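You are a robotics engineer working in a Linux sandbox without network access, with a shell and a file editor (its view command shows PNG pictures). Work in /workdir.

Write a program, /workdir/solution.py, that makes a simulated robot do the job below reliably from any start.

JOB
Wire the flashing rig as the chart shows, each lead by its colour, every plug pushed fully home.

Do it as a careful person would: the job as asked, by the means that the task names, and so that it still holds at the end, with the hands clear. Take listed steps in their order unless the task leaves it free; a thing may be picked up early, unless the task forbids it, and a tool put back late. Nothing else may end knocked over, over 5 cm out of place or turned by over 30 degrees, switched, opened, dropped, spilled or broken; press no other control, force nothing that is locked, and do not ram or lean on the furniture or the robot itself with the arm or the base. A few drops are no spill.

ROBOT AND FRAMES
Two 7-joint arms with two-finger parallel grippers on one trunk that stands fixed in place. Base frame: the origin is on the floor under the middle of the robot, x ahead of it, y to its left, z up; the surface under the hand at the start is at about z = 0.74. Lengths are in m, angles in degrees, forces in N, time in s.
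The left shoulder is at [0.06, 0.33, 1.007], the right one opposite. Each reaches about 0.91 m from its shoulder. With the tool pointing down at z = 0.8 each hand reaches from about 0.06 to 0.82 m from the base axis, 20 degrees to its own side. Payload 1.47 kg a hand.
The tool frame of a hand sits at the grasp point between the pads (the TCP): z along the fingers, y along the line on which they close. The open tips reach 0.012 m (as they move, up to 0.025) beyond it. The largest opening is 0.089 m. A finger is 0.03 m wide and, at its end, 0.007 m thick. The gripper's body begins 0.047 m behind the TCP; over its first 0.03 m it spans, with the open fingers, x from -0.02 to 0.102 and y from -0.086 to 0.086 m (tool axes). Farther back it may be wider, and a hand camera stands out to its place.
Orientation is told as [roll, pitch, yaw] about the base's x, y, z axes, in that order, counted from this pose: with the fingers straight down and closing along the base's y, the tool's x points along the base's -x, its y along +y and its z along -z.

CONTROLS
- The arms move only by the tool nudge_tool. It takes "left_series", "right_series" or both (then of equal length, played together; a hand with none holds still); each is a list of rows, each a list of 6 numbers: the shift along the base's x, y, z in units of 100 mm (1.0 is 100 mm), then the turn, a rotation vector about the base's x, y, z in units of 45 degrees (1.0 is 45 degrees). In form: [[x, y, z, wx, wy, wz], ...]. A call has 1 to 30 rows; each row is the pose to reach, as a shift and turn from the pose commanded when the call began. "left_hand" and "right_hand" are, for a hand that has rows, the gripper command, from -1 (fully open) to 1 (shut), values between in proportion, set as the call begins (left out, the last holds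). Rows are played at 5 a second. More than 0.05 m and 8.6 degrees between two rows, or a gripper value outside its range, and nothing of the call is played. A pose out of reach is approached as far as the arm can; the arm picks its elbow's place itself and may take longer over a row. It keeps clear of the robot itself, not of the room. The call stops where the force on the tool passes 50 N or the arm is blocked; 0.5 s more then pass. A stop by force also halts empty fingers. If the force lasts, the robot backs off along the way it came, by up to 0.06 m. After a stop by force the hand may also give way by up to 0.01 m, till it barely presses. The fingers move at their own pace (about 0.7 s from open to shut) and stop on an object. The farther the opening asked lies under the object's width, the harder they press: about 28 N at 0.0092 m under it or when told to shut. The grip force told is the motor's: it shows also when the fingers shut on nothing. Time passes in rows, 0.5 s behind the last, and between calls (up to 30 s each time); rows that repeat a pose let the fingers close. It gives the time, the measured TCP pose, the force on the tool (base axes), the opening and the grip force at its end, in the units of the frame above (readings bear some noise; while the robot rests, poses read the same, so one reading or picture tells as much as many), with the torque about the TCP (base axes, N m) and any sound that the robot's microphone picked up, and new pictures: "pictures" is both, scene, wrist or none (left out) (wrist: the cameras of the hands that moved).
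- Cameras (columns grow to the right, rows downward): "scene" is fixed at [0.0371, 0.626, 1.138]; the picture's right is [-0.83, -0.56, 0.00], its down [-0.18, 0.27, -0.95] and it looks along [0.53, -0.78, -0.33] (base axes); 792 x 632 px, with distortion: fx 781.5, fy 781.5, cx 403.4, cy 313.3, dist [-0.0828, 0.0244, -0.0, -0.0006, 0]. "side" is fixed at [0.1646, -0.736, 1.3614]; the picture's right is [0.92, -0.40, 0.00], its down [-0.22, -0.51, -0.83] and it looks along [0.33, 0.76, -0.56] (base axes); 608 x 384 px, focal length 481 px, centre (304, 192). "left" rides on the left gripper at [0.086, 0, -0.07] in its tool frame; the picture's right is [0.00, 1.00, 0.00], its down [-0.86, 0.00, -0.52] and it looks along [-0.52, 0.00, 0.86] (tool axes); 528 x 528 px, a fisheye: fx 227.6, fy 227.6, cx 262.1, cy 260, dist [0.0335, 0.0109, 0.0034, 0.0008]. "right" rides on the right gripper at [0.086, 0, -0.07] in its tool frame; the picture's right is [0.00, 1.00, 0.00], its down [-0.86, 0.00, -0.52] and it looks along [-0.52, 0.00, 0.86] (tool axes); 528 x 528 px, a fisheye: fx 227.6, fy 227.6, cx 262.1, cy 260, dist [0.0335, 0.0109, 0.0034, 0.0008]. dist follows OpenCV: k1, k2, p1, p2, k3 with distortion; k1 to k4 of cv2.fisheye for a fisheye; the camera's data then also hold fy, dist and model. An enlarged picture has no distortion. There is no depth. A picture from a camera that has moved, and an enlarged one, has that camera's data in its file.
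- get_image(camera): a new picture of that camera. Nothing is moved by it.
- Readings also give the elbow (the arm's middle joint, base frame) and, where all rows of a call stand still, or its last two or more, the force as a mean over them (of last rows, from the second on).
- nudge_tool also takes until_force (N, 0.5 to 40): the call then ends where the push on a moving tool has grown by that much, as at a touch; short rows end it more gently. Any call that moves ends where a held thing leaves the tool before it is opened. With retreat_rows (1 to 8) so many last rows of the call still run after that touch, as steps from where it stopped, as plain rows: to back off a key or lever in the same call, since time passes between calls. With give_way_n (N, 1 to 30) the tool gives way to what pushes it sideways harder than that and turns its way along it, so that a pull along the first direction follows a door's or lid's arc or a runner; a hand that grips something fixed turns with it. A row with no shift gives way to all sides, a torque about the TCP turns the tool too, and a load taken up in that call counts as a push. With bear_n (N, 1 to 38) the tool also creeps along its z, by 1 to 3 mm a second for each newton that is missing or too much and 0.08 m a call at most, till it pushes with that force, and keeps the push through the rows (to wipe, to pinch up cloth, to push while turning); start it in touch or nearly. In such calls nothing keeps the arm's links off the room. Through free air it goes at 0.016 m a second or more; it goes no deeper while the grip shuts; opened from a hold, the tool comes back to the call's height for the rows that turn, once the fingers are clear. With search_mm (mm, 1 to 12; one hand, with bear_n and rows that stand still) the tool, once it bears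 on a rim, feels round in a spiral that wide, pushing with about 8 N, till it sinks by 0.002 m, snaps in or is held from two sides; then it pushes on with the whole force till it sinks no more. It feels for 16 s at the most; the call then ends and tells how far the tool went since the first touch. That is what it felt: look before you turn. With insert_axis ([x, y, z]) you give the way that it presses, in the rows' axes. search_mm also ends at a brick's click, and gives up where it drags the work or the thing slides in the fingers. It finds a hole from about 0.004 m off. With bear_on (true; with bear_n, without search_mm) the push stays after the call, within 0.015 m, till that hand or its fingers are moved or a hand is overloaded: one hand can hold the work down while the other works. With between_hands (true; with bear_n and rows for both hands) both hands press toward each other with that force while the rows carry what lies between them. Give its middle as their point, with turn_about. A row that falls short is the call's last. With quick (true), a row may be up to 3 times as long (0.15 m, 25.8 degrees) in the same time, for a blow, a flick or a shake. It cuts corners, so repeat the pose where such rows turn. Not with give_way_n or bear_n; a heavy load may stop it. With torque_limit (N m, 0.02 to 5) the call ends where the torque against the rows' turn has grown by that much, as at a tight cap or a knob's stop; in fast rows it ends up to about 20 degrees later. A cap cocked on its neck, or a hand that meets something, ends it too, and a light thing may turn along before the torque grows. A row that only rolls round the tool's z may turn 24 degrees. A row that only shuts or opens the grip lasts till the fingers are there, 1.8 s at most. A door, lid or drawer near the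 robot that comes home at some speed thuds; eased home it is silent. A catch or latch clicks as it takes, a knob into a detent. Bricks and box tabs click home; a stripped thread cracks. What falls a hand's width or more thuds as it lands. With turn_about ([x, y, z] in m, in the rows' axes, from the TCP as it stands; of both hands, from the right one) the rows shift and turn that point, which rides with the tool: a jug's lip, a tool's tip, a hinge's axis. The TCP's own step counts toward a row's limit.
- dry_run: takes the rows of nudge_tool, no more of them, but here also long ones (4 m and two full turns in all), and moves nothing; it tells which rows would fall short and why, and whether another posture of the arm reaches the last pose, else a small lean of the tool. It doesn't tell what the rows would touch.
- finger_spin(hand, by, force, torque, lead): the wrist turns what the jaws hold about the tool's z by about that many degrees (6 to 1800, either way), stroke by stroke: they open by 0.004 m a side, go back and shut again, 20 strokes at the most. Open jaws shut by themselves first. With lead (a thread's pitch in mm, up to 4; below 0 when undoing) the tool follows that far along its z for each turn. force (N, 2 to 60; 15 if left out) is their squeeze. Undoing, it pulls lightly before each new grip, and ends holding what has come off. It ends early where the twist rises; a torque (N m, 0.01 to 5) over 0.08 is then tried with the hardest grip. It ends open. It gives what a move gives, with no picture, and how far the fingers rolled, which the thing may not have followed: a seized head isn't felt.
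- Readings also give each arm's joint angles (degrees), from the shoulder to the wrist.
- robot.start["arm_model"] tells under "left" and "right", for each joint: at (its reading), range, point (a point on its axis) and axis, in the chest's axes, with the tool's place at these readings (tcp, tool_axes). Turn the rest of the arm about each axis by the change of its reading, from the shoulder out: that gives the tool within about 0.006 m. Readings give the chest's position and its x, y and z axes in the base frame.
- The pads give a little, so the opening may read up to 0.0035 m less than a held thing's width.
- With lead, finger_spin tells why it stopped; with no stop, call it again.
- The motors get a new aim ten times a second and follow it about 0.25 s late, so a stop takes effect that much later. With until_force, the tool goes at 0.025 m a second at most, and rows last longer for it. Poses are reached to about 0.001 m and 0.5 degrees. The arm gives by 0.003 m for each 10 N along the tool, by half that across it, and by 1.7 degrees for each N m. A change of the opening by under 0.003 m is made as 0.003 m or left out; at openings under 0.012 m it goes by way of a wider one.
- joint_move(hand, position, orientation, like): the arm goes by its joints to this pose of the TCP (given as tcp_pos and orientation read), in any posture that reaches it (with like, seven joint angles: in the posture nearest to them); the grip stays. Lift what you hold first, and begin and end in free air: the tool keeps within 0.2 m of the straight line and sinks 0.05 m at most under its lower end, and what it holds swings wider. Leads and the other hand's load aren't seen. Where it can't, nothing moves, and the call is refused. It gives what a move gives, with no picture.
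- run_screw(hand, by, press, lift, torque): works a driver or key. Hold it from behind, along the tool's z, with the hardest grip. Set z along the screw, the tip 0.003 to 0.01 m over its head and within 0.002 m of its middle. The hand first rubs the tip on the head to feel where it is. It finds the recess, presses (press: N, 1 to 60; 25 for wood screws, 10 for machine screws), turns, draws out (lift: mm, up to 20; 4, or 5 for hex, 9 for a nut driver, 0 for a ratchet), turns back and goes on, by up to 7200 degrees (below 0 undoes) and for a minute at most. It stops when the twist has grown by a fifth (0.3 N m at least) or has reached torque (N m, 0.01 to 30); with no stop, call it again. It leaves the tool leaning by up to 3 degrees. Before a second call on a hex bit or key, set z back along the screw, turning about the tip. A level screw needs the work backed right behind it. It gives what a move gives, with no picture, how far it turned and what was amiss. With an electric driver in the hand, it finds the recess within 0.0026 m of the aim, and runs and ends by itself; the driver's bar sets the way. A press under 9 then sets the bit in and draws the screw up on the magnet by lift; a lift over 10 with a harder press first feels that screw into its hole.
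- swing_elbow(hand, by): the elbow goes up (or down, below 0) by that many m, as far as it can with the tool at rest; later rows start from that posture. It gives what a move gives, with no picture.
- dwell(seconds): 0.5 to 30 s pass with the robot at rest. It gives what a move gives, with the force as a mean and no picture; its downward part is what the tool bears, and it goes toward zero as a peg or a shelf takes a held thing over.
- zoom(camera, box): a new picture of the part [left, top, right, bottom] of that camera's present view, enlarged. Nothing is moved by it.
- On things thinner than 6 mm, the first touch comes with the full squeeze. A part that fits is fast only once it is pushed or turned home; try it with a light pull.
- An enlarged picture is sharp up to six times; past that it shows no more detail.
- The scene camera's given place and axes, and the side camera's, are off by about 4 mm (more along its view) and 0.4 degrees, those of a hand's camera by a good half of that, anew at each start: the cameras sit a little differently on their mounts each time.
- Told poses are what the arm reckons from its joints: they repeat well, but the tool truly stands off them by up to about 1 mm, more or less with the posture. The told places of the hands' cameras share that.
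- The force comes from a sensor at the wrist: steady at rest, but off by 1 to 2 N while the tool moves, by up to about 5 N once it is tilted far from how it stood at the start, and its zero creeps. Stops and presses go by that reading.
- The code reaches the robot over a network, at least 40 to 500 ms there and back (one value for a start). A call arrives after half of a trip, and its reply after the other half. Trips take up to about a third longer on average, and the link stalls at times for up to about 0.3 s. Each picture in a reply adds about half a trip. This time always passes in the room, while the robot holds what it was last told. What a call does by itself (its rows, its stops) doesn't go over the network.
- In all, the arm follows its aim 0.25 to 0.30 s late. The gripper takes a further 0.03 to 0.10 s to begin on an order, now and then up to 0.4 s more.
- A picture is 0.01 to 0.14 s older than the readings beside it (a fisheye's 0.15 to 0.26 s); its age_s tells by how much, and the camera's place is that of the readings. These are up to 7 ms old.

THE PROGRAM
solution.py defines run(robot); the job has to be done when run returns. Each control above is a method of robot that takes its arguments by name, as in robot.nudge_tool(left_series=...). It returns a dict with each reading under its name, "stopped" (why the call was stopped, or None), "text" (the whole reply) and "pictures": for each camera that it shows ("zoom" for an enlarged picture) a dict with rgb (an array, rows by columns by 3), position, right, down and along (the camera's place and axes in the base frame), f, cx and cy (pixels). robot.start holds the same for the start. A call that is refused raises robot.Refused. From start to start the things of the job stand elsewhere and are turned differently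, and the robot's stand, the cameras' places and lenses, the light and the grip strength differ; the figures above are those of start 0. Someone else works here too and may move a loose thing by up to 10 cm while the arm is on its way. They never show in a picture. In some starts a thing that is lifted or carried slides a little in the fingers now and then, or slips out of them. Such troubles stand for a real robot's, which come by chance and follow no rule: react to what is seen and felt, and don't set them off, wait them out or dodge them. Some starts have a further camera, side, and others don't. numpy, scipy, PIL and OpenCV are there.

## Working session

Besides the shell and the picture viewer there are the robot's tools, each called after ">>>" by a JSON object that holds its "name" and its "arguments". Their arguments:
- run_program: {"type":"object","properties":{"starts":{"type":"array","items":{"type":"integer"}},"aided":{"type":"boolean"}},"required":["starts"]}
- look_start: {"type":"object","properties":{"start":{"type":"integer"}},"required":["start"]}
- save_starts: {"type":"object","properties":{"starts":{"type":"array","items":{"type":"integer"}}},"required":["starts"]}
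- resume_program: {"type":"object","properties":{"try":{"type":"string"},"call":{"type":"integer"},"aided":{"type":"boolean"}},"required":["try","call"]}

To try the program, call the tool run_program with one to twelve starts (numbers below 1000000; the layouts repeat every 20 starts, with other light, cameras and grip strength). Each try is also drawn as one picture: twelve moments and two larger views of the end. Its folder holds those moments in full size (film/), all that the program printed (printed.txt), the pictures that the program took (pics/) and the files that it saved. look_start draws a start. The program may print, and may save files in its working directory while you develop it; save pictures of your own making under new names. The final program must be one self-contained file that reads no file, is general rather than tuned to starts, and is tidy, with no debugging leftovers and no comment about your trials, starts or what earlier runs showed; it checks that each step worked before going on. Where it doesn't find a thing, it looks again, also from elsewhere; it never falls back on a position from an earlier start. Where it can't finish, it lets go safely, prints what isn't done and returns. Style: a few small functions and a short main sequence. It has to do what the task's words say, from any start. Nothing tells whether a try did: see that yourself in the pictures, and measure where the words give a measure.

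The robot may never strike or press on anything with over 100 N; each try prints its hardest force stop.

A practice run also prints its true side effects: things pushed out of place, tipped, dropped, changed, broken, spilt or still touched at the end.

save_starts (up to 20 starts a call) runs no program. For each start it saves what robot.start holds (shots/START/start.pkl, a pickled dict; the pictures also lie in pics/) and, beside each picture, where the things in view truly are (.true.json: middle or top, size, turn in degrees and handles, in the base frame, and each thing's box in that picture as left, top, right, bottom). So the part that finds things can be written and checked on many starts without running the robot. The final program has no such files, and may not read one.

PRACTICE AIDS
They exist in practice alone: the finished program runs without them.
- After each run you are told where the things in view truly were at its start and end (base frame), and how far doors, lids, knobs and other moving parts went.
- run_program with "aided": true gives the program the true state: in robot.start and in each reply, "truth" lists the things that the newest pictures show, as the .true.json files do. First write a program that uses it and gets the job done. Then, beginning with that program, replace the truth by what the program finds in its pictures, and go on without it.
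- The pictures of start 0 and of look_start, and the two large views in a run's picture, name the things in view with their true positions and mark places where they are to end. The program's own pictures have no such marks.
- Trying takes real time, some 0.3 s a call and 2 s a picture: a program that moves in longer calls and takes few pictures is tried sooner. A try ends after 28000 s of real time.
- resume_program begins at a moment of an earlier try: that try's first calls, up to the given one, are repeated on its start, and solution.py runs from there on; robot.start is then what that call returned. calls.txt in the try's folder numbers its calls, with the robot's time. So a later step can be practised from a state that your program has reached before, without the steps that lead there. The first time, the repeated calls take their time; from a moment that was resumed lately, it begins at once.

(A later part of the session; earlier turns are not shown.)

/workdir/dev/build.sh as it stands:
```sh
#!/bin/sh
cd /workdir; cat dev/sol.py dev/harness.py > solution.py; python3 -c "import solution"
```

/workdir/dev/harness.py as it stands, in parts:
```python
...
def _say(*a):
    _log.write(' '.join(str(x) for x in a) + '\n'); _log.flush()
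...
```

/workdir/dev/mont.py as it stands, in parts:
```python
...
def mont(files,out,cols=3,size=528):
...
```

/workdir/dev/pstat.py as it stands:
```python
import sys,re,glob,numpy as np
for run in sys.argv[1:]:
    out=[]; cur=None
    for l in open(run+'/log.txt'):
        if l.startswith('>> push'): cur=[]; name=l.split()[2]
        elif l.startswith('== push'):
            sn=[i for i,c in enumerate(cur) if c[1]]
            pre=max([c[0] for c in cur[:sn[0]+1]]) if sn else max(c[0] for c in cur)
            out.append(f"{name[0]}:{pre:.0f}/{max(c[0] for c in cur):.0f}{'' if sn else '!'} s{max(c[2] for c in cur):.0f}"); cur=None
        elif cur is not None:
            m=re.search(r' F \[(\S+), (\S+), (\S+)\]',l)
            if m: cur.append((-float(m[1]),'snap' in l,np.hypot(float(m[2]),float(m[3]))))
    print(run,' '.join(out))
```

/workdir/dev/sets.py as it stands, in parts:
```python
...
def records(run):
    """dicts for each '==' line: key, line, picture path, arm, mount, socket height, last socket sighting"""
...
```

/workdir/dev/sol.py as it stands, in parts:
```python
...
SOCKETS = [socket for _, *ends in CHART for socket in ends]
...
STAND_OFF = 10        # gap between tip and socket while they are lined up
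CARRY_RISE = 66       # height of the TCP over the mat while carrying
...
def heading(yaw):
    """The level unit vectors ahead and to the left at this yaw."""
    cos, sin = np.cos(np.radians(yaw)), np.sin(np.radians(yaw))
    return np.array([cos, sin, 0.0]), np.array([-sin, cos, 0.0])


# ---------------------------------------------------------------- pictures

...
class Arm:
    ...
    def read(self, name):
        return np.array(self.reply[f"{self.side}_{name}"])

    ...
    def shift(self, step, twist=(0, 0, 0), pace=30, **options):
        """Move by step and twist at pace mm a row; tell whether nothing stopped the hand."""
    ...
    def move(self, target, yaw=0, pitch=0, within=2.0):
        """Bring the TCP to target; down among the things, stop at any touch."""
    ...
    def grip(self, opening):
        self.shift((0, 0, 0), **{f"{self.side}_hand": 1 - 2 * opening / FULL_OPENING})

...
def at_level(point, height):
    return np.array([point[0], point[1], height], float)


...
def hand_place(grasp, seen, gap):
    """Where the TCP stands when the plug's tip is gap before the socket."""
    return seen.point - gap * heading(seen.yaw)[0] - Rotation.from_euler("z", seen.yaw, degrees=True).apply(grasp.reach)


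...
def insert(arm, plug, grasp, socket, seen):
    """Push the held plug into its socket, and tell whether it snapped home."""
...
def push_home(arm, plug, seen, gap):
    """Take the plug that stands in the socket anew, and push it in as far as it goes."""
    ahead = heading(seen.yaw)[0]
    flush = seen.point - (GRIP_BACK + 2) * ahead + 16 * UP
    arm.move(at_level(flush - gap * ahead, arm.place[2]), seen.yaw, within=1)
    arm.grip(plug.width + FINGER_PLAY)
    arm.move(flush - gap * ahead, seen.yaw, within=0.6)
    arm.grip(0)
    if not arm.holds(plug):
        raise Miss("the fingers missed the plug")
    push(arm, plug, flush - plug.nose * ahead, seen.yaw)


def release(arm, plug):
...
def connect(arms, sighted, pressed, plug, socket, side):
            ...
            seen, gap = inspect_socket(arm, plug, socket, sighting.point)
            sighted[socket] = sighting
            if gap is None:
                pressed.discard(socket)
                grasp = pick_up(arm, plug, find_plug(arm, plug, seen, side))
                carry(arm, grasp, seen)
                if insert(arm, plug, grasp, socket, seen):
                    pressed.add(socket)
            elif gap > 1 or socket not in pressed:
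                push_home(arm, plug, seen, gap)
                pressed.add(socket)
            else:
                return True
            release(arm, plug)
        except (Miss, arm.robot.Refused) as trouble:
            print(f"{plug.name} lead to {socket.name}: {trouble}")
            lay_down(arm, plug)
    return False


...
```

View /workdir/tmp/m.png

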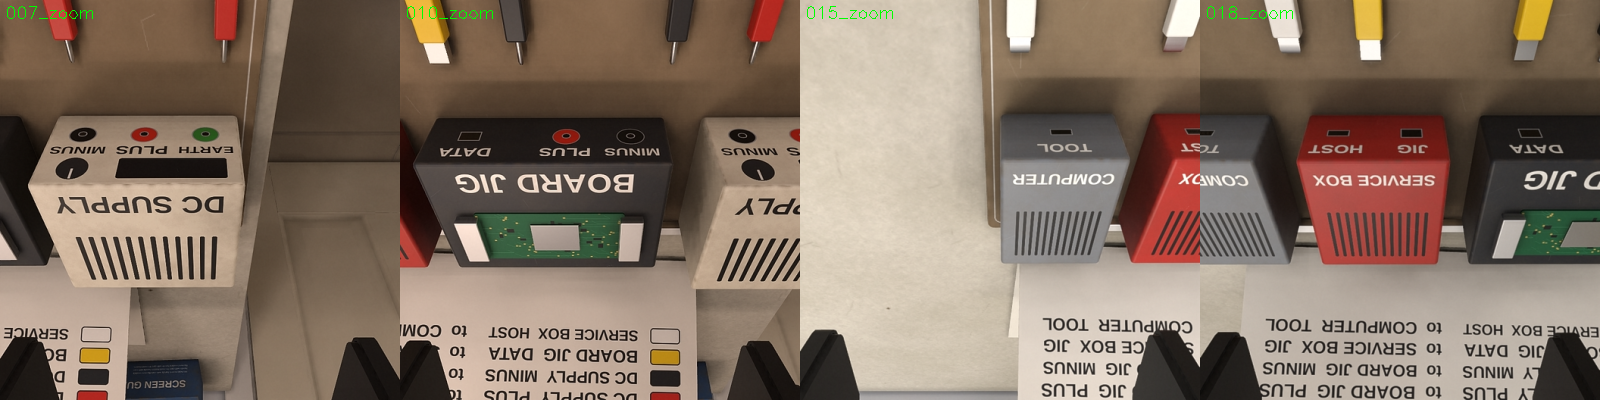

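```bash
cd /workdir; python3 - <<'E'
s=open('dev/sol.py').read()
s=s.replace('''            elif gap > 1 or socket not in pressed:
                push_home(arm, plug, seen, gap)
                pressed.add(socket)
''','''            elif gap > 2 or socket not in pressed:
                if push_home(arm, plug, seen, gap):
                    pressed.add(socket)
''')
s=s.replace('''    """Take the plug that stands in the socket anew, and push it in as far as it goes."""''','''    """Take the plug that stands in the socket anew and push; it is home if it snaps, or was flush before."""''')
s=s.replace('''    push(arm, plug, flush - plug.nose * ahead, seen.yaw)
''','''    push(arm, plug, flush - plug.nose * ahead, seen.yaw)
    return arm.snapped or gap == 0
''')
open('dev/sol.py','w').write(s)
E
cat > dev/faults.py <<'E'

# ======== fault injection (development only) ========
import os as _os, random as _rnd
_count = {}
def _nth(name, key):
    _count[name, key] = _count.get((name, key), 0) + 1
    return _count[name, key]
_cur = {}
_conn = connect
def connect(arms, sighted, pressed, plug, socket, side):
    _cur.update(plug=plug, socket=socket, k=SOCKETS.index(socket))
    return _conn(arms, sighted, pressed, plug, socket, side)
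_plan = {}
_run2 = run
def run(robot):
    rng = _rnd.Random(int(robot.start['pictures']['left']['rgb'].sum()))
    for k in range(8): _plan[k] = (rng.choice(KINDS), rng.random())
    print(_plan)
    _run2(robot)
def _due(kind):
    return _plan[_cur['k']][0] == kind and _nth(kind, _cur['k']) == 1
_carry = carry
def carry(arm, grasp, seen):
    if _due('drop'):
        f = _plan[_cur['k']][1]
        goal = hand_place(grasp, seen, STAND_OFF)
        arm.move(at_level(arm.place, arm.mat + CARRY_RISE), arm.yaw)
        arm.move(at_level(arm.place + f * (goal - arm.place), arm.mat + CARRY_RISE), arm.yaw + f * (seen.yaw - arm.yaw))
        _say('!! FAULT drop', f)
        arm.grip(30); arm.grip(0)
    _carry(arm, grasp, seen)
_push = push
def push(arm, plug, mouth, yaw):
    if _due('short'):
        _say('!! FAULT short')
        for _ in range(12):
            arm.shift(2.5 * heading(yaw)[0], pace=2)
            if (arm.place - mouth) @ heading(yaw)[0] > 2 + 2 * _plan[_cur['k']][1]: break
        arm.shift(0.4 * arm.read('force')[0] * heading(yaw)[0])
        return 5
    if _due('deaf'):
        _say('!! FAULT deaf')
        d = _push(arm, plug, mouth, yaw); arm.snapped = False
        return d
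    return _push(arm, plug, mouth, yaw)
_pick = pick_up
def pick_up(arm, plug, lying):
    g = _pick(arm, plug, lying)
    if _due('off'):
        a = 2 * np.pi * _plan[_cur['k']][1]
        e = 1.8 * np.array([0, np.cos(a), np.sin(a)])
        _say('!! FAULT off', e)
        g = g._replace(tip=g.tip + arm.lens_turn.inv().apply(e))
    return g
E
cat > dev/buildf.sh <<'E'
#!/bin/sh
cd /workdir; (cat dev/sol.py dev/harness.py; echo "KINDS = $1"; cat dev/faults.py) > solution.py; python3 -c "import solution"
E
sh dev/buildf.sh "['drop','drop','short','deaf','off']"
```

```text
(no output)
```

>>> {"name": "run_program", "arguments": {"starts": [31,32,34,35]}}

```text
start 31: the program ran to its end; ended at 1337 s after 756 calls; force stops 0; side effects: none; picture: runs/018_start31/film.png
truly, at the start (base frame, m): red lead middle [0.385, 0.287, 0.749]; red plug middle [0.482, 0.333, 0.752], turned -90.0 degrees; red plug middle [0.481, 0.241, 0.752], turned -90.0 degrees; black lead middle [0.385, 0.146, 0.749]; black plug middle [0.481, 0.193, 0.752], turned -90.0 degrees; black plug middle [0.481, 0.101, 0.752], turned -90.0 degrees; yellow lead middle [0.385, 0.007, 0.749]; yellow plug middle [0.481, 0.053, 0.752], turned -90.0 degrees; yellow plug middle [0.481, -0.039, 0.752], turned -90.0 degrees; white lead middle [0.385, -0.134, 0.749]; white plug middle [0.479, -0.087, 0.751], turned -90.0 degrees; white plug middle [0.479, -0.179, 0.751], turned -90.0 degrees; mini computer middle [0.593, -0.151, 0.774], turned -90.0 degrees; service box middle [0.593, -0.038, 0.774], turned -90.0 degrees; bench supply middle [0.594, 0.282, 0.785], turned -90.0 degrees; brown work mat middle [0.481, 0.077, 0.747], turned -90.0 degrees
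truly, at the end (base frame, m): red lead middle [0.449, 0.204, 0.759]; red plug middle [0.539, 0.282, 0.772], turned -89.0 degrees; red plug middle [0.54, 0.127, 0.772], turned -90.0 degrees; black lead middle [0.436, 0.208, 0.755]; black plug middle [0.539, 0.242, 0.772], turned -90.0 degrees; black plug middle [0.524, 0.162, 0.752], turned -90.0 degrees; yellow lead middle [0.444, 0.023, 0.759]; yellow plug middle [0.54, 0.064, 0.772], turned -90.0 degrees; yellow plug middle [0.538, -0.017, 0.772], turned -89.0 degrees; white lead middle [0.445, -0.108, 0.759]; white plug middle [0.537, -0.065, 0.772], turned -91.0 degrees; white plug middle [0.539, -0.151, 0.772], turned -90.0 degrees; bench supply middle [0.601, 0.282, 0.785], turned -90.0 degrees; mini computer middle [0.604, -0.151, 0.774], turned -90.0 degrees; board jig middle [0.602, 0.114, 0.778], turned -90.0 degrees; brown work mat middle [0.49, 0.077, 0.747], turned -90.0 degrees
{0: ('deaf', 0.9362476057521383), 1: ('drop', 0.10368532739024194), 2: ('off', 0.24877393857136976), 3: ('short', 0.004900514572272807), 4: ('drop', 0.400426377808599), 5: ('deaf', 0.12206470899690569), 6: ('deaf', 0.9039613600730585), 7: ('drop', 0.8802820990953937)}
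red lead to BOARD JIG PLUS: the plug slipped out
black lead to BOARD JIG MINUS: the hand can't reach its place
black lead to BOARD JIG MINUS: the hand can't reach its place
black lead to BOARD JIG MINUS: the hand can't reach its place
black lead to BOARD JIG MINUS: the hand can't reach its place
black lead to BOARD JIG MINUS: the hand can't reach its place
black lead to BOARD JIG MINUS: the hand can't reach its place
yellow lead to BOARD JIG DATA: the plug slipped out
white lead to COMPUTER TOOL: the plug slipped out
black lead to BOARD JIG MINUS: the hand can't reach its place
black lead to BOARD JIG MINUS: the hand can't reach its place
black lead to BOARD JIG MINUS: the hand can't reach its place
black lead to BOARD JIG MINUS: the hand can't reach its place
black lead to BOARD JIG MINUS: the hand can't reach its place
black lead to BOARD JIG MINUS: the hand can't reach its place
black lead to BOARD JIG MINUS: the hand can't reach its place
Not done: black lead to BOARD JIG MINUS

start 32: the program ran to its end; ended at 1636 s after 1010 calls; force stops 1, the hardest at 50 N; side effects: none; picture: runs/018_start32/film.png
truly, at the start (base frame, m): red lead middle [0.283, 0.235, 0.749]; red plug middle [0.38, 0.281, 0.752], turned -90.0 degrees; red plug middle [0.38, 0.189, 0.752], turned -90.0 degrees; black lead middle [0.284, 0.095, 0.749]; black plug middle [0.38, 0.141, 0.752], turned -90.0 degrees; black plug middle [0.38, 0.049, 0.752], turned -90.0 degrees; yellow lead middle [0.283, -0.045, 0.749]; yellow plug middle [0.379, 0.001, 0.752], turned -90.0 degrees; yellow plug middle [0.38, -0.091, 0.752], turned -90.0 degrees; white lead middle [0.284, -0.185, 0.749]; white plug middle [0.378, -0.139, 0.751], turned -90.0 degrees; white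 plug middle [0.378, -0.231, 0.751], turned -90.0 degrees; mini computer middle [0.492, -0.203, 0.774], turned -90.0 degrees; service box middle [0.492, -0.09, 0.774], turned -90.0 degrees; bench supply middle [0.492, 0.23, 0.785], turned -90.0 degrees; board jig middle [0.492, 0.062, 0.778], turned -90.0 degrees
truly, at the end (base frame, m): red lead middle [0.344, 0.173, 0.756]; red plug middle [0.443, 0.229, 0.772], turned -90.0 degrees; red plug middle [0.429, 0.085, 0.752], turned -114.0 degrees; black lead middle [0.335, 0.15, 0.755]; black plug middle [0.442, 0.189, 0.772], turned -90.0 degrees; black plug middle [0.419, 0.109, 0.753], turned -84.0 degrees; yellow lead middle [0.344, -0.025, 0.759]; yellow plug middle [0.44, 0.012, 0.772], turned -92.0 degrees; yellow plug middle [0.438, -0.067, 0.772], turned -90.0 degrees; white lead middle [0.343, -0.158, 0.759]; white plug middle [0.436, -0.115, 0.772], turned -90.0 degrees; white plug middle [0.435, -0.204, 0.772], turned -90.0 degrees; bench supply middle [0.505, 0.229, 0.785], turned -90.0 degrees; mini computer middle [0.5, -0.204, 0.774], turned -90.0 degrees; service box middle [0.501, -0.091, 0.774], turned -90.0 degrees; board jig middle [0.503, 0.061, 0.778], turned -91.0 degrees
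{0: ('off', 0.001319601971322526), 1: ('short', 0.4468546452802903), 2: ('short', 0.9021821651442711), 3: ('drop', 0.7815141839858415), 4: ('drop', 0.429588534424463), 5: ('off', 0.8313393165982339), 6: ('drop', 0.47167578122376974), 7: ('off', 0.30569148588559203)}
red lead to BOARD JIG PLUS: neither the hole nor a plug in it can be made out
red lead to BOARD JIG PLUS: neither the hole nor a plug in it can be made out
red lead to BOARD JIG PLUS: neither the hole nor a plug in it can be made out
red lead to BOARD JIG PLUS: neither the hole nor a plug in it can be made out
red lead to BOARD JIG PLUS: neither the hole nor a plug in it can be made out
red lead to BOARD JIG PLUS: neither the hole nor a plug in it can be made out
black lead to BOARD JIG MINUS: the plug slipped out
black lead to BOARD JIG MINUS: the hand can't reach its place
black lead to BOARD JIG MINUS: the hand can't reach its place
black lead to BOARD JIG MINUS: the hand can't reach its place
black lead to BOARD JIG MINUS: the hand can't reach its place
black lead to BOARD JIG MINUS: the hand can't reach its place
black lead to BOARD JIG MINUS: the hand can't reach its place
yellow lead to BOARD JIG DATA: the plug slipped out
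white lead to SERVICE BOX HOST: the plug slipped out
red lead to BOARD JIG PLUS: the hand was stopped on its way
red lead to BOARD JIG PLUS: the hand was stopped on its way
red lead to BOARD JIG PLUS: the hand was stopped on its way
red lead to BOARD JIG PLUS: the hand was stopped on its way
red lead to BOARD JIG PLUS: the hand was stopped on its way
red lead to BOARD JIG PLUS: the hand was stopped on its way
red lead to BOARD JIG PLUS: the hand was stopped on its way
black lead to BOARD JIG MINUS: the hand was stopped on its way
black lead to BOARD JIG MINUS: the hand was stopped on its way
black lead to BOARD JIG MINUS: the hand was stopped on its way
black lead to BOARD JIG MINUS: the hand was stopped on its way
black lead to BOARD JIG MINUS: the hand was stopped on its way
black lead to BOARD JIG MINUS: the hand was stopped on its way
black lead to BOARD JIG MINUS: the hand was stopped on its way
Not done: red lead to BOARD JIG PLUS, black lead to BOARD JIG MINUS

start 34: the program ran to its end; ended at 1624 s after 944 calls; force stops 0; side effects: none; picture: runs/018_start34/film.png
truly, at the start (base frame, m): red lead middle [0.283, 0.135, 0.749]; red plug middle [0.38, 0.181, 0.752], turned -90.0 degrees; red plug middle [0.38, 0.089, 0.752], turned -90.0 degrees; black lead middle [0.284, -0.005, 0.749]; black plug middle [0.38, 0.041, 0.752], turned -90.0 degrees; black plug middle [0.38, -0.051, 0.752], turned -90.0 degrees; yellow lead middle [0.284, -0.145, 0.749]; yellow plug middle [0.38, -0.099, 0.752], turned -90.0 degrees; yellow plug middle [0.38, -0.191, 0.752], turned -90.0 degrees; white lead middle [0.284, -0.285, 0.749]; white plug middle [0.378, -0.239, 0.751], turned -90.0 degrees; white plug middle [0.378, -0.331, 0.751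], turned -90.0 degrees; bench supply middle [0.492, 0.13, 0.785], turned -90.0 degrees; board jig middle [0.492, -0.038, 0.778], turned -90.0 degrees; brown work mat middle [0.38, -0.075, 0.747], turned -90.0 degrees; service box middle [0.492, -0.19, 0.774], turned -90.0 degrees
truly, at the end (base frame, m): red lead middle [0.365, 0.067, 0.758]; red plug middle [0.46, 0.129, 0.772], turned -91.0 degrees; red plug middle [0.453, -0.01, 0.772], turned -96.0 degrees; black lead middle [0.363, 0.064, 0.759]; black plug middle [0.459, 0.09, 0.772], turned -91.0 degrees; black plug middle [0.457, 0.032, 0.772], turned -97.0 degrees; yellow lead middle [0.355, -0.117, 0.759]; yellow plug middle [0.446, -0.072, 0.772], turned -96.0 degrees; yellow plug middle [0.454, -0.167, 0.772], turned -91.0 degrees; white lead middle [0.357, -0.258, 0.759]; white plug middle [0.451, -0.215, 0.771], turned -91.0 degrees; white plug middle [0.448, -0.304, 0.772], turned -90.0 degrees; mini computer middle [0.513, -0.305, 0.774], turned -91.0 degrees; service box middle [0.516, -0.192, 0.774], turned -91.0 degrees; bench supply middle [0.522, 0.128, 0.785], turned -91.0 degrees; brown work mat middle [0.407, -0.074, 0.747], turned -91.0 degrees
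{0: ('drop', 0.6535027770669118), 1: ('deaf', 0.10359568421811505), 2: ('drop', 0.780480393882666), 3: ('deaf', 0.661894012123631), 4: ('short', 0.6963830049513672), 5: ('drop', 0.4445019261399866), 6: ('drop', 0.4651473026586316), 7: ('deaf', 0.6227963967730802)}
red lead to DC SUPPLY PLUS: the plug slipped out
black lead to DC SUPPLY MINUS: the plug slipped out
yellow lead to SERVICE BOX JIG: the plug slipped out
white lead to SERVICE BOX HOST: the plug slipped out
Not done: black lead to BOARD JIG MINUS

start 35: the program ran to its end; ended at 1762 s after 1040 calls; force stops 0; side effects: none; picture: runs/018_start35/film.png
truly, at the start (base frame, m): red lead middle [0.337, 0.175, 0.749]; red plug middle [0.434, 0.22, 0.752], turned -91.0 degrees; red plug middle [0.433, 0.128, 0.752], turned -91.0 degrees; black lead middle [0.336, 0.035, 0.749]; black plug middle [0.432, 0.08, 0.752], turned -91.0 degrees; black plug middle [0.431, -0.012, 0.752], turned -91.0 degrees; yellow lead middle [0.333, -0.105, 0.749]; yellow plug middle [0.43, -0.06, 0.752], turned -91.0 degrees; yellow plug middle [0.429, -0.152, 0.752], turned -91.0 degrees; white lead middle [0.332, -0.245, 0.749]; white plug middle [0.426, -0.2, 0.751], turned -91.0 degrees; white plug middle [0.425, -0.292, 0.751], turned -91.0 degrees; bench supply middle [0.546, 0.167, 0.785], turned -91.0 degrees; service box middle [0.541, -0.153, 0.774], turned -91.0 degrees; mini computer middle [0.54, -0.266, 0.774], turned -91.0 degrees; brown work mat middle [0.431, -0.036, 0.747], turned -91.0 degrees
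truly, at the end (base frame, m): red lead middle [0.378, 0.143, 0.755]; red plug middle [0.488, 0.168, 0.772], turned -91.0 degrees; red plug middle [0.458, 0.096, 0.752], turned -89.0 degrees; black lead middle [0.371, 0.057, 0.755]; black plug middle [0.439, 0.079, 0.752], turned -105.0 degrees; black plug middle [0.487, 0.054, 0.772], turned -90.0 degrees; yellow lead middle [0.39, -0.092, 0.759]; yellow plug middle [0.486, -0.051, 0.771], turned -89.0 degrees; yellow plug middle [0.485, -0.128, 0.772], turned -90.0 degrees; white lead middle [0.389, -0.219, 0.759]; white plug middle [0.483, -0.176, 0.772], turned -91.0 degrees; white plug middle [0.482, -0.265, 0.772], turned -91.0 degrees; mini computer middle [0.546, -0.266, 0.774], turned -91.0 degrees; bench supply middle [0.55, 0.167, 0.785], turned -91.0 degrees; service box middle [0.548, -0.153, 0.774], turned -91.0 degrees; brown work mat middle [0.437, -0.036, 0.747], turned -91.0 degrees
{0: ('drop', 0.9435557064244884), 1: ('drop', 0.26668375751387174), 2: ('drop', 0.8475530740243773), 3: ('off', 0.9123673725942435), 4: ('short', 0.5775160783599467), 5: ('off', 0.348498561671025), 6: ('drop', 0.23349593814884084), 7: ('drop', 0.8579420732689164)}
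red lead to DC SUPPLY PLUS: the plug slipped out
red lead to BOARD JIG PLUS: the plug slipped out
red lead to BOARD JIG PLUS: the hand was stopped on its way
red lead to BOARD JIG PLUS: the hand was stopped on its way
red lead to BOARD JIG PLUS: the hand was stopped on its way
red lead to BOARD JIG PLUS: the hand was stopped on its way
red lead to BOARD JIG PLUS: the hand was stopped on its way
red lead to BOARD JIG PLUS: the hand was stopped on its way
black lead to DC SUPPLY MINUS: the hand was stopped on its way
black lead to DC SUPPLY MINUS: the hand was stopped on its way
black lead to DC SUPPLY MINUS: the hand was stopped on its way
black lead to DC SUPPLY MINUS: the hand was stopped on its way
black lead to DC SUPPLY MINUS: the hand was stopped on its way
black lead to DC SUPPLY MINUS: the hand was stopped on its way
black lead to DC SUPPLY MINUS: the hand was stopped on its way
yellow lead to BOARD JIG DATA: the plug slid in the fingers
white lead to SERVICE BOX HOST: the plug slipped out
white lead to COMPUTER TOOL: the plug slipped out
red lead to BOARD JIG PLUS: the hand was stopped on its way
red lead to BOARD JIG PLUS: the hand was stopped on its way
red lead to BOARD JIG PLUS: the hand was stopped on its way
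red lead to BOARD JIG PLUS: the hand was stopped on its way
red lead to BOARD JIG PLUS: the hand was stopped on its way
red lead to BOARD JIG PLUS: the hand was stopped on its way
red lead to BOARD JIG PLUS: the hand was stopped on its way
black lead to DC SUPPLY MINUS: the hand was stopped on its way
black lead to DC SUPPLY MINUS: the hand was stopped on its way
black lead to DC SUPPLY MINUS: the hand was stopped on its way
black lead to DC SUPPLY MINUS: the hand was stopped on its way
black lead to DC SUPPLY MINUS: the hand was stopped on its way
black lead to DC SUPPLY MINUS: the hand was stopped on its way
black lead to DC SUPPLY MINUS: the hand was stopped on its way
Not done: red lead to BOARD JIG PLUS, black lead to DC SUPPLY MINUS
```

```bash
cd /workdir; awk '/>> connect black BOARD JIG MINUS/{c++} c==1' runs/018_start31/log.txt | sed -n '34,105p' | cut -c1-215
```

```text
== line_up black BOARD JIG MINUS [G(reach=[ 31.51  -0.16 -20.97],top=[ -0.69  29.16 118.26]), S(0.81,[546.2 168.2 772.2],-0.6)]
   228 nudge l t=409.0 [7.9, 0.0, -0.1, -0.1, -0.1, 0.3] {'until_force': 8} p [513.0, 168.8, 793.5] o [0.1, 0.1, -0.4] F [-0.1, 0.0, 0.0] w 0.0119 q7 -129.8  
   229 nudge l t=410.5 [-0.8, -0.1, -0.3, -0.1, -0.1, -0.2] {'until_force': 8} p [512.0, 168.2, 793.4] o [0.1, 0.1, -0.4] F [0.0, 0.2, 0.0] w 0.0119 q7 -129.7  
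   230 nudge l t=411.9 [0.2, 0.5, -0.2, -0.1, -0.1, -0.2] {'until_force': 8} p [512.0, 169.0, 792.9] o [-0.3, -0.1, -0.9] F [0.0, 0.1, 0.0] w 0.0119 q7 -130.2  
!! FAULT short
   231 nudge l t=413.4 [2.5, -0.0, 0.0, 0.0, 0.0, 0.0]  p [514.6, 169.5, 792.8] o [-0.3, -0.1, -0.9] F [0.0, 0.1, -0.1] w 0.0119 q7 -130.3  
   232 nudge l t=415.0 [2.5, -0.0, 0.0, 0.0, 0.0, 0.0]  p [517.0, 169.5, 792.8] o [-0.3, -0.1, -0.9] F [0.1, 0.3, 0.2] w 0.0119 q7 -130.5  
   233 nudge l t=416.5 [0.0, -0.0, 0.0, 0.0, 0.0, 0.0]  p [517.0, 169.5, 792.9] o [-0.3, -0.1, -0.9] F [-0.1, 0.1, 0.1] w 0.0119 q7 -130.5  
== insert black BOARD JIG MINUS True
   234 nudge l t=418.0 [0.0, 0.0, 0.0, 0.0, 0.0, 0.0] {'left_hand': 0.53} p [517.0, 169.5, 792.9] o [-0.3, -0.1, -0.9] F [-0.1, 0.5, 0.3] w 0.0208 q7 -130.5  
   235 nudge l t=420.2 [0.0, 0.0, 72.1, 0.0, 0.0, 0.0]  p [517.2, 169.6, 865.2] o [-0.3, -0.2, -0.9] F [0.0, 0.2, 0.0] w 0.0208 q7 -136.1  
   236 nudge l t=422.1 [0.0, 0.0, 0.0, 0.0, 0.0, 0.0] {'left_hand': -1.0} p [517.2, 169.6, 865.1] o [-0.3, -0.2, -0.9] F [0.0, 0.3, 0.1] w 0.0888 q7 -136.1  
   237 nudge l t=423.5 [-22.0, -2.8, -0.1, 0.3, 0.2, 0.9]  p [495.4, 166.6, 865.0] o [0.1, 0.1, 0.1] F [0.2, 0.3, 0.1] w 0.0888 q7 -134.3  
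   238 nudge l t=426.5 [-0.2, 0.2, -42.8, -0.1, -0.1, -0.1] {'until_force': 8} p [494.1, 166.8, 821.7] o [0.1, 0.1, 0.1] F [0.0, 0.2, 0.1] w 0.0888 q7 -131.0  
   239 zoom [203, 257, 321, 375] cam in hand [-84.62  -0.43  70.35] [148.81  -0.11  89.95] 
== measure_socket BOARD JIG MINUS [S(0.90,[546.6 168.8 772.2],-0.6), S(0.92,[546.6 168.2 772.2],-0.6)]
== rear black S(0.82,[514.6 164.7 772.2],-0.6) gap 18.04
== inspect_socket black BOARD JIG MINUS [S(0.92,[546.6 168.2 772.2],-0.6), None]
   240 nudge l t=428.7 [0.0, 0.0, 43.3, 0.0, 0.0, 0.0]  p [495.2, 166.2, 864.7] o [0.1, 0.1, 0.1] F [0.1, 0.3, 0.0] w 0.0888 q7 -134.8  
   241 nudge l t=430.2 [-3.6, 2.0, 37.5, -0.1, -0.1, -0.1]  p [491.4, 168.4, 902.6] o [0.1, 0.1, 0.1] F [-0.1, 0.2, 0.0] w 0.0888 q7 -137.4  
   242 zoom [137, 77, 386, 326] cam in hand [-85.02  -0.33  69.85] [148.78  -0.1   89.94] 
== scan_for_plugs black [S(0.70,[513.3 164.1 752.2],-178.1)]
   243 nudge l t=434.3 [21.9, -4.3, -37.6, -0.2, 0.2, -178.2]  p [499.6, 167.2, 888.5] o [-0.2, -0.5, -66.1] F [-0.3, 0.7, -0.4] w 0.0888 q7 -175.4  ['left hand out of reach, approached as far as the arm can: row 11
   244 nudge l t=435.4 [13.7, -3.1, -23.5, 0.4, -0.5, -112.0]  p [499.6, 167.8, 888.4] o [-0.2, -0.1, -66.3] F [0.3, 0.2, 0.1] w 0.0888 q7 -175.5  ['left hand out of reach, approached as far as the arm can: row 1 (r
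   245 nudge l t=436.4 [13.7, -3.7, -23.4, -0.0, -0.3, -111.8]  p [499.5, 167.6, 888.1] o [-0.2, 0.1, -66.4] F [-0.1, 0.2, 0.2] w 0.0888 q7 -175.6  ['left hand out of reach, approached as far as the arm can: row 1 (
   246 nudge l t=437.3 [13.8, -3.5, -23.1, -0.2, -0.1, -111.7]  p [499.5, 167.6, 888.1] o [-0.2, 0.1, -66.4] F [0.0, 0.1, 0.1] w 0.0888 q7 -175.6  ['left hand out of reach, approached as far as the arm can: row 1 (r
!! find_plug black Miss("the hand can't reach its place")
>> lay_down black
   247 nudge l t=439.3 [0.0, 0.0, 0.0, 0.0, 0.0, 0.0] {'left_hand': 0.53} p [499.4, 167.6, 888.1] o [-0.2, 0.0, -66.4] F [-0.1, 0.2, 0.1] w 0.0208 q7 -175.6  
   248 nudge l t=441.3 [0.0, 0.0, 0.0, 0.0, 0.0, 0.0] {'left_hand': -1.0} p [499.4, 167.6, 888.1] o [-0.2, 0.0, -66.4] F [-0.1, 0.0, 0.2] w 0.0883 q7 -175.6  
== lay_down black None
   249 nudge l t=444.9 [-4.2, -0.8, -23.1, 0.2, -0.1, 66.4]  p [495.2, 166.6, 865.1] o [0.1, 0.1, 0.1] F [0.0, 0.2, 0.0] w 0.0883 q7 -109.0  
   250 nudge l t=447.7 [-0.0, 0.2, -42.9, -0.1, -0.1, -0.1] {'until_force': 8} p [494.8, 167.1, 822.0] o [0.1, 0.0, 0.1] F [-0.1, 0.2, 0.0] w 0.0883 q7 -109.7  
   251 zoom [203, 256, 321, 374] cam in hand [-84.8   -0.23  70.1 ] [148.8   -0.07  89.92] 
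== measure_socket BOARD JIG MINUS [S(0.89,[546.7 168.7 772.2],-0.5), S(0.92,[546.7 168.2 772.2],-0.5)]
== rear black S(0.82,[514.7 164.8 772.2],-0.5) gap 18.04
== inspect_socket black BOARD JIG MINUS [S(0.92,[546.7 168.2 772.2],-0.5), None]
   252 nudge l t=449.9 [0.0, 0.0, 43.0, 0.0, 0.0, 0.0]  p [494.9, 166.4, 865.2] o [0.0, -0.1, 0.1] F [0.1, 0.3, 0.0] w 0.0883 q7 -109.1  
   253 nudge l t=451.5 [-3.2, 1.8, 37.0, -0.0, 0.1, -0.1]  p [492.0, 168.2, 902.1] o [0.0, -0.1, 0.1] F [-0.2, 0.0, -0.1] w 0.0883 q7 -108.7  
   254 zoom [137, 76, 387, 326] cam in hand [-84.88  -0.45  69.75] [148.79  -0.1   89.96] 
== scan_for_plugs black []
   255 nudge l t=454.7 [-0.3, 130.0, 0.1, -0.0, 0.1, -0.1]  p [491.4, 298.9, 901.9] o [0.0, -0.1, 0.1] F [0.0, 0.1, 0.0] w 0.0883 q7 -122.5  
   256 zoom [137, 76, 386, 326] cam in hand [-84.68  -0.35  70.25] [148.79  -0.1   89.95] 
== scan_for_plugs black []
   257 nudge l t=458.7 [0.3, -260.7, 0.3, -0.0, 0.1, -0.1]  p [492.0, 37.6, 902.8] o [0.1, 0.1, -0.3] F [0.1, 0.0, 0.1] w 0.0883 q7 -101.0  
   258 zoom [138, 77, 387, 325] cam in hand [-84.92   0.08  70.25] [148.74  -0.12  89.9 ] 
== scan_for_plugs black [S(0.69,[517.7 163.9 752.2],-179.4)]
   259 nudge l t=462.8 [25.7, 126.3, -37.8, -0.2, 0.2, -179.1]  p [501.7, 88.1, 887.2] o [-0.2, 0.0, -71.5] F [-0.1, 0.0, 0.1] w 0.0883 q7 -175.4  ['left hand out of reach, approached as far as the arm can: row 12 (
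   260 nudge l t=463.9 [16.0, 75.8, -22.2, -0.1, -0.2, -107.9]  p [501.8, 88.1, 887.3] o [-0.2, 0.0, -71.4] F [-0.1, 0.1, 0.0] w 0.0883 q7 -175.4  ['left hand out of reach, approached as far as the arm can: row 1 (r
   261 nudge l t=464.8 [15.9, 75.8, -22.3, -0.1, -0.2, -108.0]  p [501.8, 88.1, 887.2] o [-0.2, 0.0, -71.4] F [-0.1, 0.0, 0.0] w 0.0883 q7 -175.4  ['left hand out of reach, approached as far as the arm can: row 1 (r
   262 nudge l t=465.8 [15.9, 75.8, -22.2, -0.1, -0.2, -108.0]  p [501.8, 88.1, 887.2] o [-0.2, 0.0, -71.4] F [-0.1, 0.0, -0.1] w 0.0883 q7 -175.4  ['left hand out of reach, approached as far as the arm can: row 1 (
!! find_plug black Miss("the hand can't reach its place")
>> lay_down black
   263 nudge l t=467.8 [0.0, 0.0, 0.0, 0.0, 0.0, 0.0] {'left_hand': 0.53} p [501.7, 88.1, 887.2] o [-0.2, 0.0, -71.4] F [-0.1, 0.0, 0.0] w 0.0213 q7 -175.4  
   264 nudge l t=469.5 [0.0, 0.0, 0.0, 0.0, 0.0, 0.0] {'left_hand': -1.0} p [501.7, 88.1, 887.2] o [-0.2, 0.0, -71.4] F [-0.1, 0.1, 0.0] w 0.0888 q7 -175.4  
== lay_down black None
   265 nudge l t=473.1 [-111.7, 78.7, 112.8, 0.2, -0.1, 71.4]  p [390.5, 166.7, 1000.0] o [-0.1, 0.1, -0.2] F [-0.2, 0.0, -0.1] w 0.0888 q7 -95.7  
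   266 joint l t=475.1  {'position': [0.39, 0.16678203853632687, 1.0]} p [390.2, 167.2, 999.9] o [0.3, 0.1, -0.2] F [-0.3, -0.1, 0.2] w 0.0888 q7 -126.1  
   267 nudge l t=477.5 [105.0, -0.4, -134.9, -0.3, -0.1, 0.2]  p [494.7, 166.5, 864.8] o [-0.4, 0.1, 0.3] F [-0.1, 0.3, 0.1] w 0.0888 q7 -133.7  
   268 nudge l t=480.4 [0.5, 0.3, -42.6, 0.4, -0.1, -0.3] {'until_force': 8} p [494.9, 167.1, 822.6] o [0.0, -0.2, -0.2] F [0.0, 0.1, 0.2] w 0.0888 q7 -130.2  
   269 zoom [203, 255, 321, 373] cam in hand [-85.05  -0.4   70.1 ] [148.8   -0.05  89.91] 
== measure_socket BOARD JIG MINUS [S(0.90,[546.3 168.8 772.2],-0.6), S(0.92,[546.4 168.2 772.2],-0.6)]
== rear black S(0.83,[514.3 164.8 772.2],-0.6) gap 18.05
== inspect_socket black BOARD JIG MINUS [S(0.92,[546.4 168.2 772.2],-0.6), None]
   270 nudge l t=482.5 [0.0, 0.0, 42.4, 0.0, 0.0, 0.0]  p [495.8, 166.8, 864.7] o [0.0, -0.2, -0.2] F [-0.2, 0.3, 0.0] w 0.0888 q7 -133.9  
   271 nudge l t=484.1 [-4.4, 1.4, 37.5, 0.0, 0.2, 0.2]  p [491.2, 168.2, 902.7] o [0.0, -0.2, -0.2] F [-0.1, 0.0, -0.1] w 0.0888 q7 -136.1  
   272 zoom [138, 76, 387, 325] cam in hand [-85.06  -0.1   70.  ] [148.81  -0.05  89.93] 
== scan_for_plugs black [S(0.69,[513.7 164.3 752.2],-178.8)]
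   273 nudge l t=488.1 [22.5, -3.9, -37.7, 0.3, 0.0, -178.6]  p [499.4, 166.4, 887.6] o [0.0, -0.2, -66.4] F [0.0, 0.0, -0.4] w 0.0888 q7 -175.7  ['left hand out of reach, approached as far as the arm can: row 11 (r
   274 nudge l t=489.1 [14.3, -2.1, -22.6, 0.2, -0.1, -112.4]  p [499.2, 166.7, 887.9] o [0.1, -0.1, -66.3] F [-0.1, 0.1, 0.0] w 0.0888 q7 -175.3  ['left hand out of reach, approached as far as the arm can: row 1 (r
   275 nudge l t=490.0 [14.5, -2.4, -22.9, 0.2, 0.0, -112.5]  p [499.3, 167.0, 887.8] o [0.2, 0.0, -66.3] F [-0.1, 0.2, 0.1] w 0.0888 q7 -175.3  ['left hand out of reach, approached as far as the arm can: row 1 (row
   276 nudge l t=491.0 [14.4, -2.7, -22.8, 0.1, 0.2, -112.5]  p [499.3, 167.0, 887.8] o [0.2, 0.0, -66.3] F [-0.2, 0.2, 0.3] w 0.0888 q7 -175.3  ['left hand out of reach, approached as far as the arm can: row 1 (row
```

```bash
cd /workdir; cat > tmp/p1.py <<'E'
import sys,re; sys.path.insert(0,'dev')
from sets import *; from mont import *
def first(run,conn,key,after,n=0):
    R=records(run); seen=False; out=[]
    for r in R:
        if r['conn']==conn and after in r['line']: seen=True
        if seen and r['conn']==conn and r['key']==key: out.append(r)
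    print(run,out[n]['line'][:150]); return out[n]['path']+'.png'
L=[first('runs/018_start31',['black','BOARD JIG MINUS'],'scan_for_plugs','FAULT'),
first('runs/018_start31',['black','BOARD JIG MINUS'],'inspect_socket','FAULT'),
first('runs/018_start32',['red','BOARD JIG PLUS'],'inspect_socket','FAULT'),
first('runs/018_start32',['black','BOARD JIG MINUS'],'scan_for_plugs','FAULT'),
first('runs/018_start35',['red','BOARD JIG PLUS'],'scan_for_plugs','FAULT'),
first('runs/018_start35',['red','BOARD JIG PLUS'],'find_plug','FAULT'),
first('runs/018_start35',['black','DC SUPPLY MINUS'],'scan_for_plugs','=='),
first('runs/018_start34',['black','BOARD JIG MINUS'],'inspect_socket','FAULT'),
]
mont(L,'tmp/m.png',4,420)
E
python3 tmp/p1.py
```

```text
runs/018_start31 == scan_for_plugs black [S(0.70,[513.3 164.1 752.2],-178.1)]
runs/018_start31 == inspect_socket black BOARD JIG MINUS [S(0.92,[546.6 168.2 772.2],-0.6), None]
runs/018_start32 !! inspect_socket red BOARD JIG PLUS Miss('neither the hole nor a plug in it can be made out')
runs/018_start32 == scan_for_plugs black [S(0.84,[415.4 109.7 751.6],-171.4)]
runs/018_start35 == scan_for_plugs red [S(0.94,[448.5  99.5 751.4],4.0)]
runs/018_start35 == find_plug red S(0.97,[448.9  99.3 751.4],3.5)
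runs/018_start35 == scan_for_plugs black [S(0.92,[430.7  78.3 751.4],-0.9)]
runs/018_start34 == inspect_socket black BOARD JIG MINUS [S(0.89,[444.8  17.6 771.9],-0.5), 0.97]
```

View /workdir/tmp/m.png

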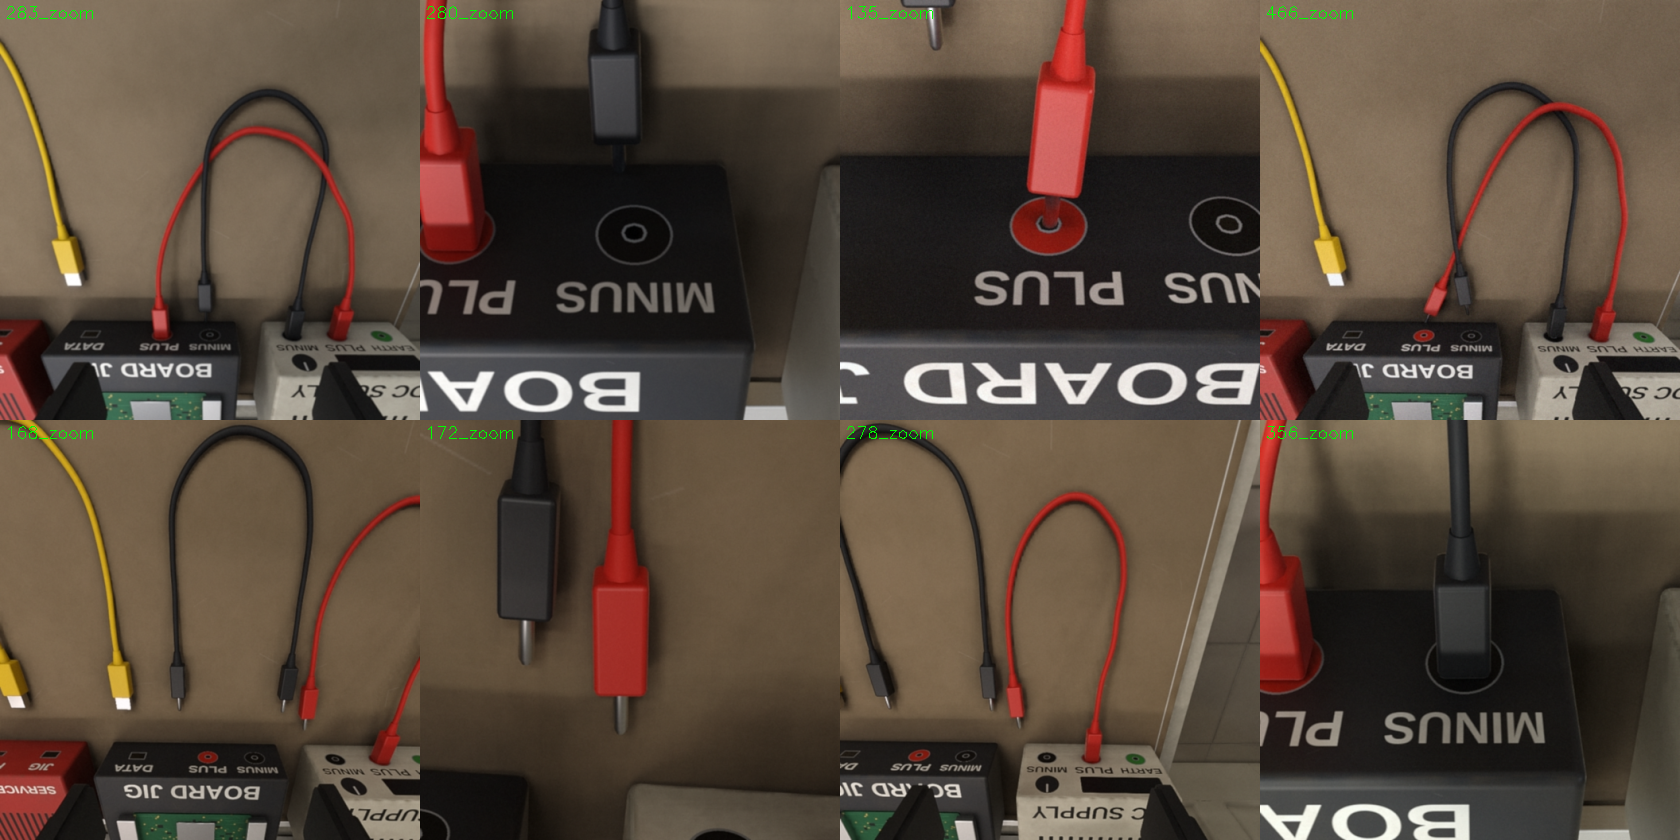

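```bash
cd /workdir; python3 dev/pstat.py runs/018_*; awk '/>> push_home/{c++} c==2' runs/018_start34/log.txt | sed -n '1,32p' | cut -c1-170; grep "== inspect_socket black BOARD" runs/018_start34/log.txt | cut -c40-
```

```text
>> push_home black
   312 nudge l t=536.7 [28.9, -1.4, 0.0, -0.2, 0.1, -0.3] {'until_force': 8} p [423.9, 17.5, 822.0] o [-0.2, 0.2, -0.2] F [-0.5, 0.3, -1.6] w 0.0888 q7 -109.4  
   313 nudge l t=538.6 [0.0, 0.0, 0.0, 0.0, 0.0, 0.0] {'left_hand': 0.53} p [423.8, 17.6, 822.0] o [-0.2, 0.2, -0.2] F [-0.5, 0.4, -1.5] w 0.0208 q7 -109.4  
   314 nudge l t=541.1 [0.0, 0.2, -34.1, 0.2, -0.2, -0.3] {'until_force': 8} p [423.9, 18.1, 787.8] o [0.0, -0.4, -0.7] F [-0.2, 0.2, -1.3] w 0.0208 q7 -106.4  
   315 nudge l t=542.9 [0.0, 0.0, 0.0, 0.0, 0.0, 0.0] {'left_hand': 1.0} p [423.6, 17.1, 788.1] o [-0.1, -0.5, -0.9] F [-0.4, -2.5, -1.2] w 0.0119 q7 -106.5  
>> push black
   316 nudge l t=544.6 [6.0, -0.1, 0.0, 0.0, 0.0, 0.0]  p [423.8, 17.0, 788.3] o [0.1, 0.0, -0.9] F [-10.4, 0.3, 1.9] w 0.0119 q7 -106.8  
   317 nudge l t=546.2 [3.0, 0.5, 0.6, 0.0, 0.0, 0.0]  p [424.0, 17.0, 788.3] o [0.1, 0.1, -1.0] F [-14.5, 0.0, 2.8] w 0.0119 q7 -107.0  
   318 nudge l t=547.8 [3.0, 0.4, 0.7, 0.0, 0.0, 0.0]  p [424.3, 17.0, 788.4] o [0.2, 0.4, -0.9] F [-19.6, 2.1, 3.2] w 0.0119 q7 -107.1  
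   319 nudge l t=549.3 [3.0, 0.7, 0.7, 0.0, 0.0, 0.0]  p [424.5, 16.9, 788.4] o [0.2, 0.6, -1.1] F [-22.8, 1.3, 2.0] w 0.0119 q7 -107.5  
   320 nudge l t=550.9 [3.0, 0.7, 0.6, 0.0, 0.0, 0.0]  p [424.8, 17.0, 788.3] o [0.2, 0.9, -1.2] F [-26.6, 1.2, 2.9] w 0.0119 q7 -107.9  
   321 nudge l t=552.4 [3.0, 0.7, 0.7, 0.0, 0.0, 0.0]  p [424.9, 16.8, 788.2] o [0.2, 1.3, -1.4] F [-29.9, -0.2, 1.5] w 0.0119 q7 -108.4  
   322 nudge l t=553.9 [3.0, 0.4, 0.5, 0.0, 0.0, 0.0]  p [425.3, 16.8, 788.2] o [0.2, 1.7, -1.5] F [-33.3, -1.1, 0.3] w 0.0119 q7 -108.8  
   323 nudge l t=555.5 [3.0, 0.2, 0.3, 0.0, 0.0, 0.0]  p [426.0, 16.6, 788.2] o [0.3, 2.1, -1.5] F [-36.8, 0.5, 1.8] w 0.0119 q7 -109.2  
   324 nudge l t=557.0 [2.8, 0.5, 0.6, 0.0, 0.0, 0.0]  p [427.3, 16.5, 788.1] o [0.2, 2.4, -1.6] F [-39.0, -0.4, 2.2] w 0.0119 q7 -109.6  
   325 nudge l t=558.4 [1.7, 0.3, 0.7, 0.0, 0.0, 0.0]  p [429.4, 16.6, 788.1] o [0.2, 2.5, -1.6] F [-38.5, -0.9, -0.2] w 0.0119 q7 -109.8  
   326 nudge l t=559.9 [1.9, 0.2, 0.2, 0.0, 0.0, 0.0]  p [430.1, 16.8, 787.8] o [0.2, 2.6, -1.7] F [-39.3, -1.1, -1.6] w 0.0119 q7 -110.0  
   327 nudge l t=561.3 [1.5, 0.2, -0.1, 0.0, 0.0, 0.0]  p [430.4, 16.8, 787.8] o [0.2, 2.4, -1.8] F [-40.8, -0.3, -0.4] w 0.0119 q7 -110.4  
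   328 nudge l t=562.6 [1.0, 0.4, 0.2, 0.0, 0.0, 0.0]  p [430.6, 16.8, 787.8] o [0.2, 2.3, -1.9] F [-41.2, -2.3, -0.9] w 0.0119 q7 -110.5  
   329 nudge l t=564.0 [1.0, -0.0, 0.1, 0.0, 0.0, 0.0]  p [431.1, 16.9, 788.0] o [0.3, 2.2, -1.9] F [-41.8, -0.9, 0.5] w 0.0119 q7 -110.5  
   330 nudge l t=565.3 [1.0, 0.2, 0.3, 0.0, 0.0, 0.0]  p [431.4, 17.0, 788.0] o [0.3, 2.1, -2.0] F [-42.6, -1.5, 1.4] w 0.0119 q7 -110.5  
   331 nudge l t=567.5 [-16.9, 0.1, -0.0, 0.0, 0.0, 0.0]  p [431.5, 17.4, 788.3] o [-0.3, 1.6, -1.5] F [-16.6, -9.2, -10.6] w 0.0119 q7 -109.7  
   332 nudge l t=569.0 [-6.5, 0.1, -0.0, 0.0, 0.0, 0.0]  p [430.9, 18.8, 788.8] o [-0.4, 0.8, -1.4] F [-7.1, -9.7, -11.3] w 0.0119 q7 -109.0  
   333 nudge l t=570.4 [-2.7, 0.0, -0.0, 0.0, 0.0, 0.0]  p [430.8, 19.6, 789.3] o [-0.4, 0.6, -1.3] F [-3.0, -9.3, -12.5] w 0.0119 q7 -108.8  
== push black 20.6
== push_home black False
   334 nudge l t=572.8 [0.0, 0.0, 0.0, 0.0, 0.0, 0.0] {'left_hand': 0.53} p [430.5, 19.5, 788.0] o [-0.4, 0.8, -1.4] F [-0.1, -0.1, -1.8] w 0.0208 q7 -108.8  
   335 nudge l t=575.1 [0.0, 0.0, 77.0, 0.0, 0.0, 0.0]  p [435.7, 23.4, 871.1] o [-0.1, 0.0, -0.5] F [-0.3, 0.2, -1.9] w 0.0208 q7 -113.9  
   336 nudge l t=577.1 [0.0, 0.0, 0.0, 0.0, 0.0, 0.0] {'left_hand': -1.0} p [435.7, 23.5, 871.0] o [-0.1, 0.0, -0.5] F [-0.3, 0.3, -1.8] w 0.0888 q7 -113.9  
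   337 nudge l t=578.6 [-40.6, -4.2, -6.0, 0.1, -0.0, 0.5]  p [395.7, 19.4, 865.6] o [0.3, -0.2, 0.1] F [-0.6, 0.3, -1.7] w 0.0888 q7 -109.6  
   338 nudge l t=581.5 [-0.6, -0.1, -43.7, -0.3, 0.2, -0.1] {'until_force': 8} p [394.5, 19.3, 821.5] o [-0.1, 0.1, 0.1] F [-0.2, 0.2, -1.4] w 0.0888 q7 -106.9  
   339 zoom [203, 259, 320, 376] cam in hand [-85.92   0.33  69.85] [148.86  -0.04  90.06] 
 [S(0.91,[441.4  15.4 771.9],1.0), None]
 [S(0.89,[444.8  17.6 771.9],-0.5), 0.97]
 [S(0.88,[446.9  20.  771.9],-1.7), 1.44]
 [S(0.88,[448.7  24.  771.9],-3.1), 1.42]
 [S(0.90,[452.   27.4 771.9],-4.4), 2.01]
 [S(0.88,[455.6  30.1 771.9],-5.5), 2.6]
 [S(0.89,[459.1  33.5 771.9],-6.6), 2.8]
 [S(0.89,[464.5  32.9 771.9],-6.3), 12.98]
 [S(0.90,[467.9  32.4 771.9],-6.3), 14.03]
 [S(0.89,[467.5  32.1 771.9],-6.3), 13.95]
 [S(0.89,[467.9  32.2 771.9],-6.4), 13.88]
 [S(0.89,[468.   32.2 771.9],-6.3), 14.1]
 [S(0.89,[468.2  32.1 771.9],-6.3), 13.98]
 [S(0.89,[468.3  32.1 771.9],-6.3), 13.98]Traceback (most recent call last):
  File "/workdir/dev/pstat.py", line 7, in <module>
    sn=[i for i,c in enumerate(cur) if c[1]]
                     ~~~~~~~~~^^^^^
TypeError: 'NoneType' object is not iterable
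```

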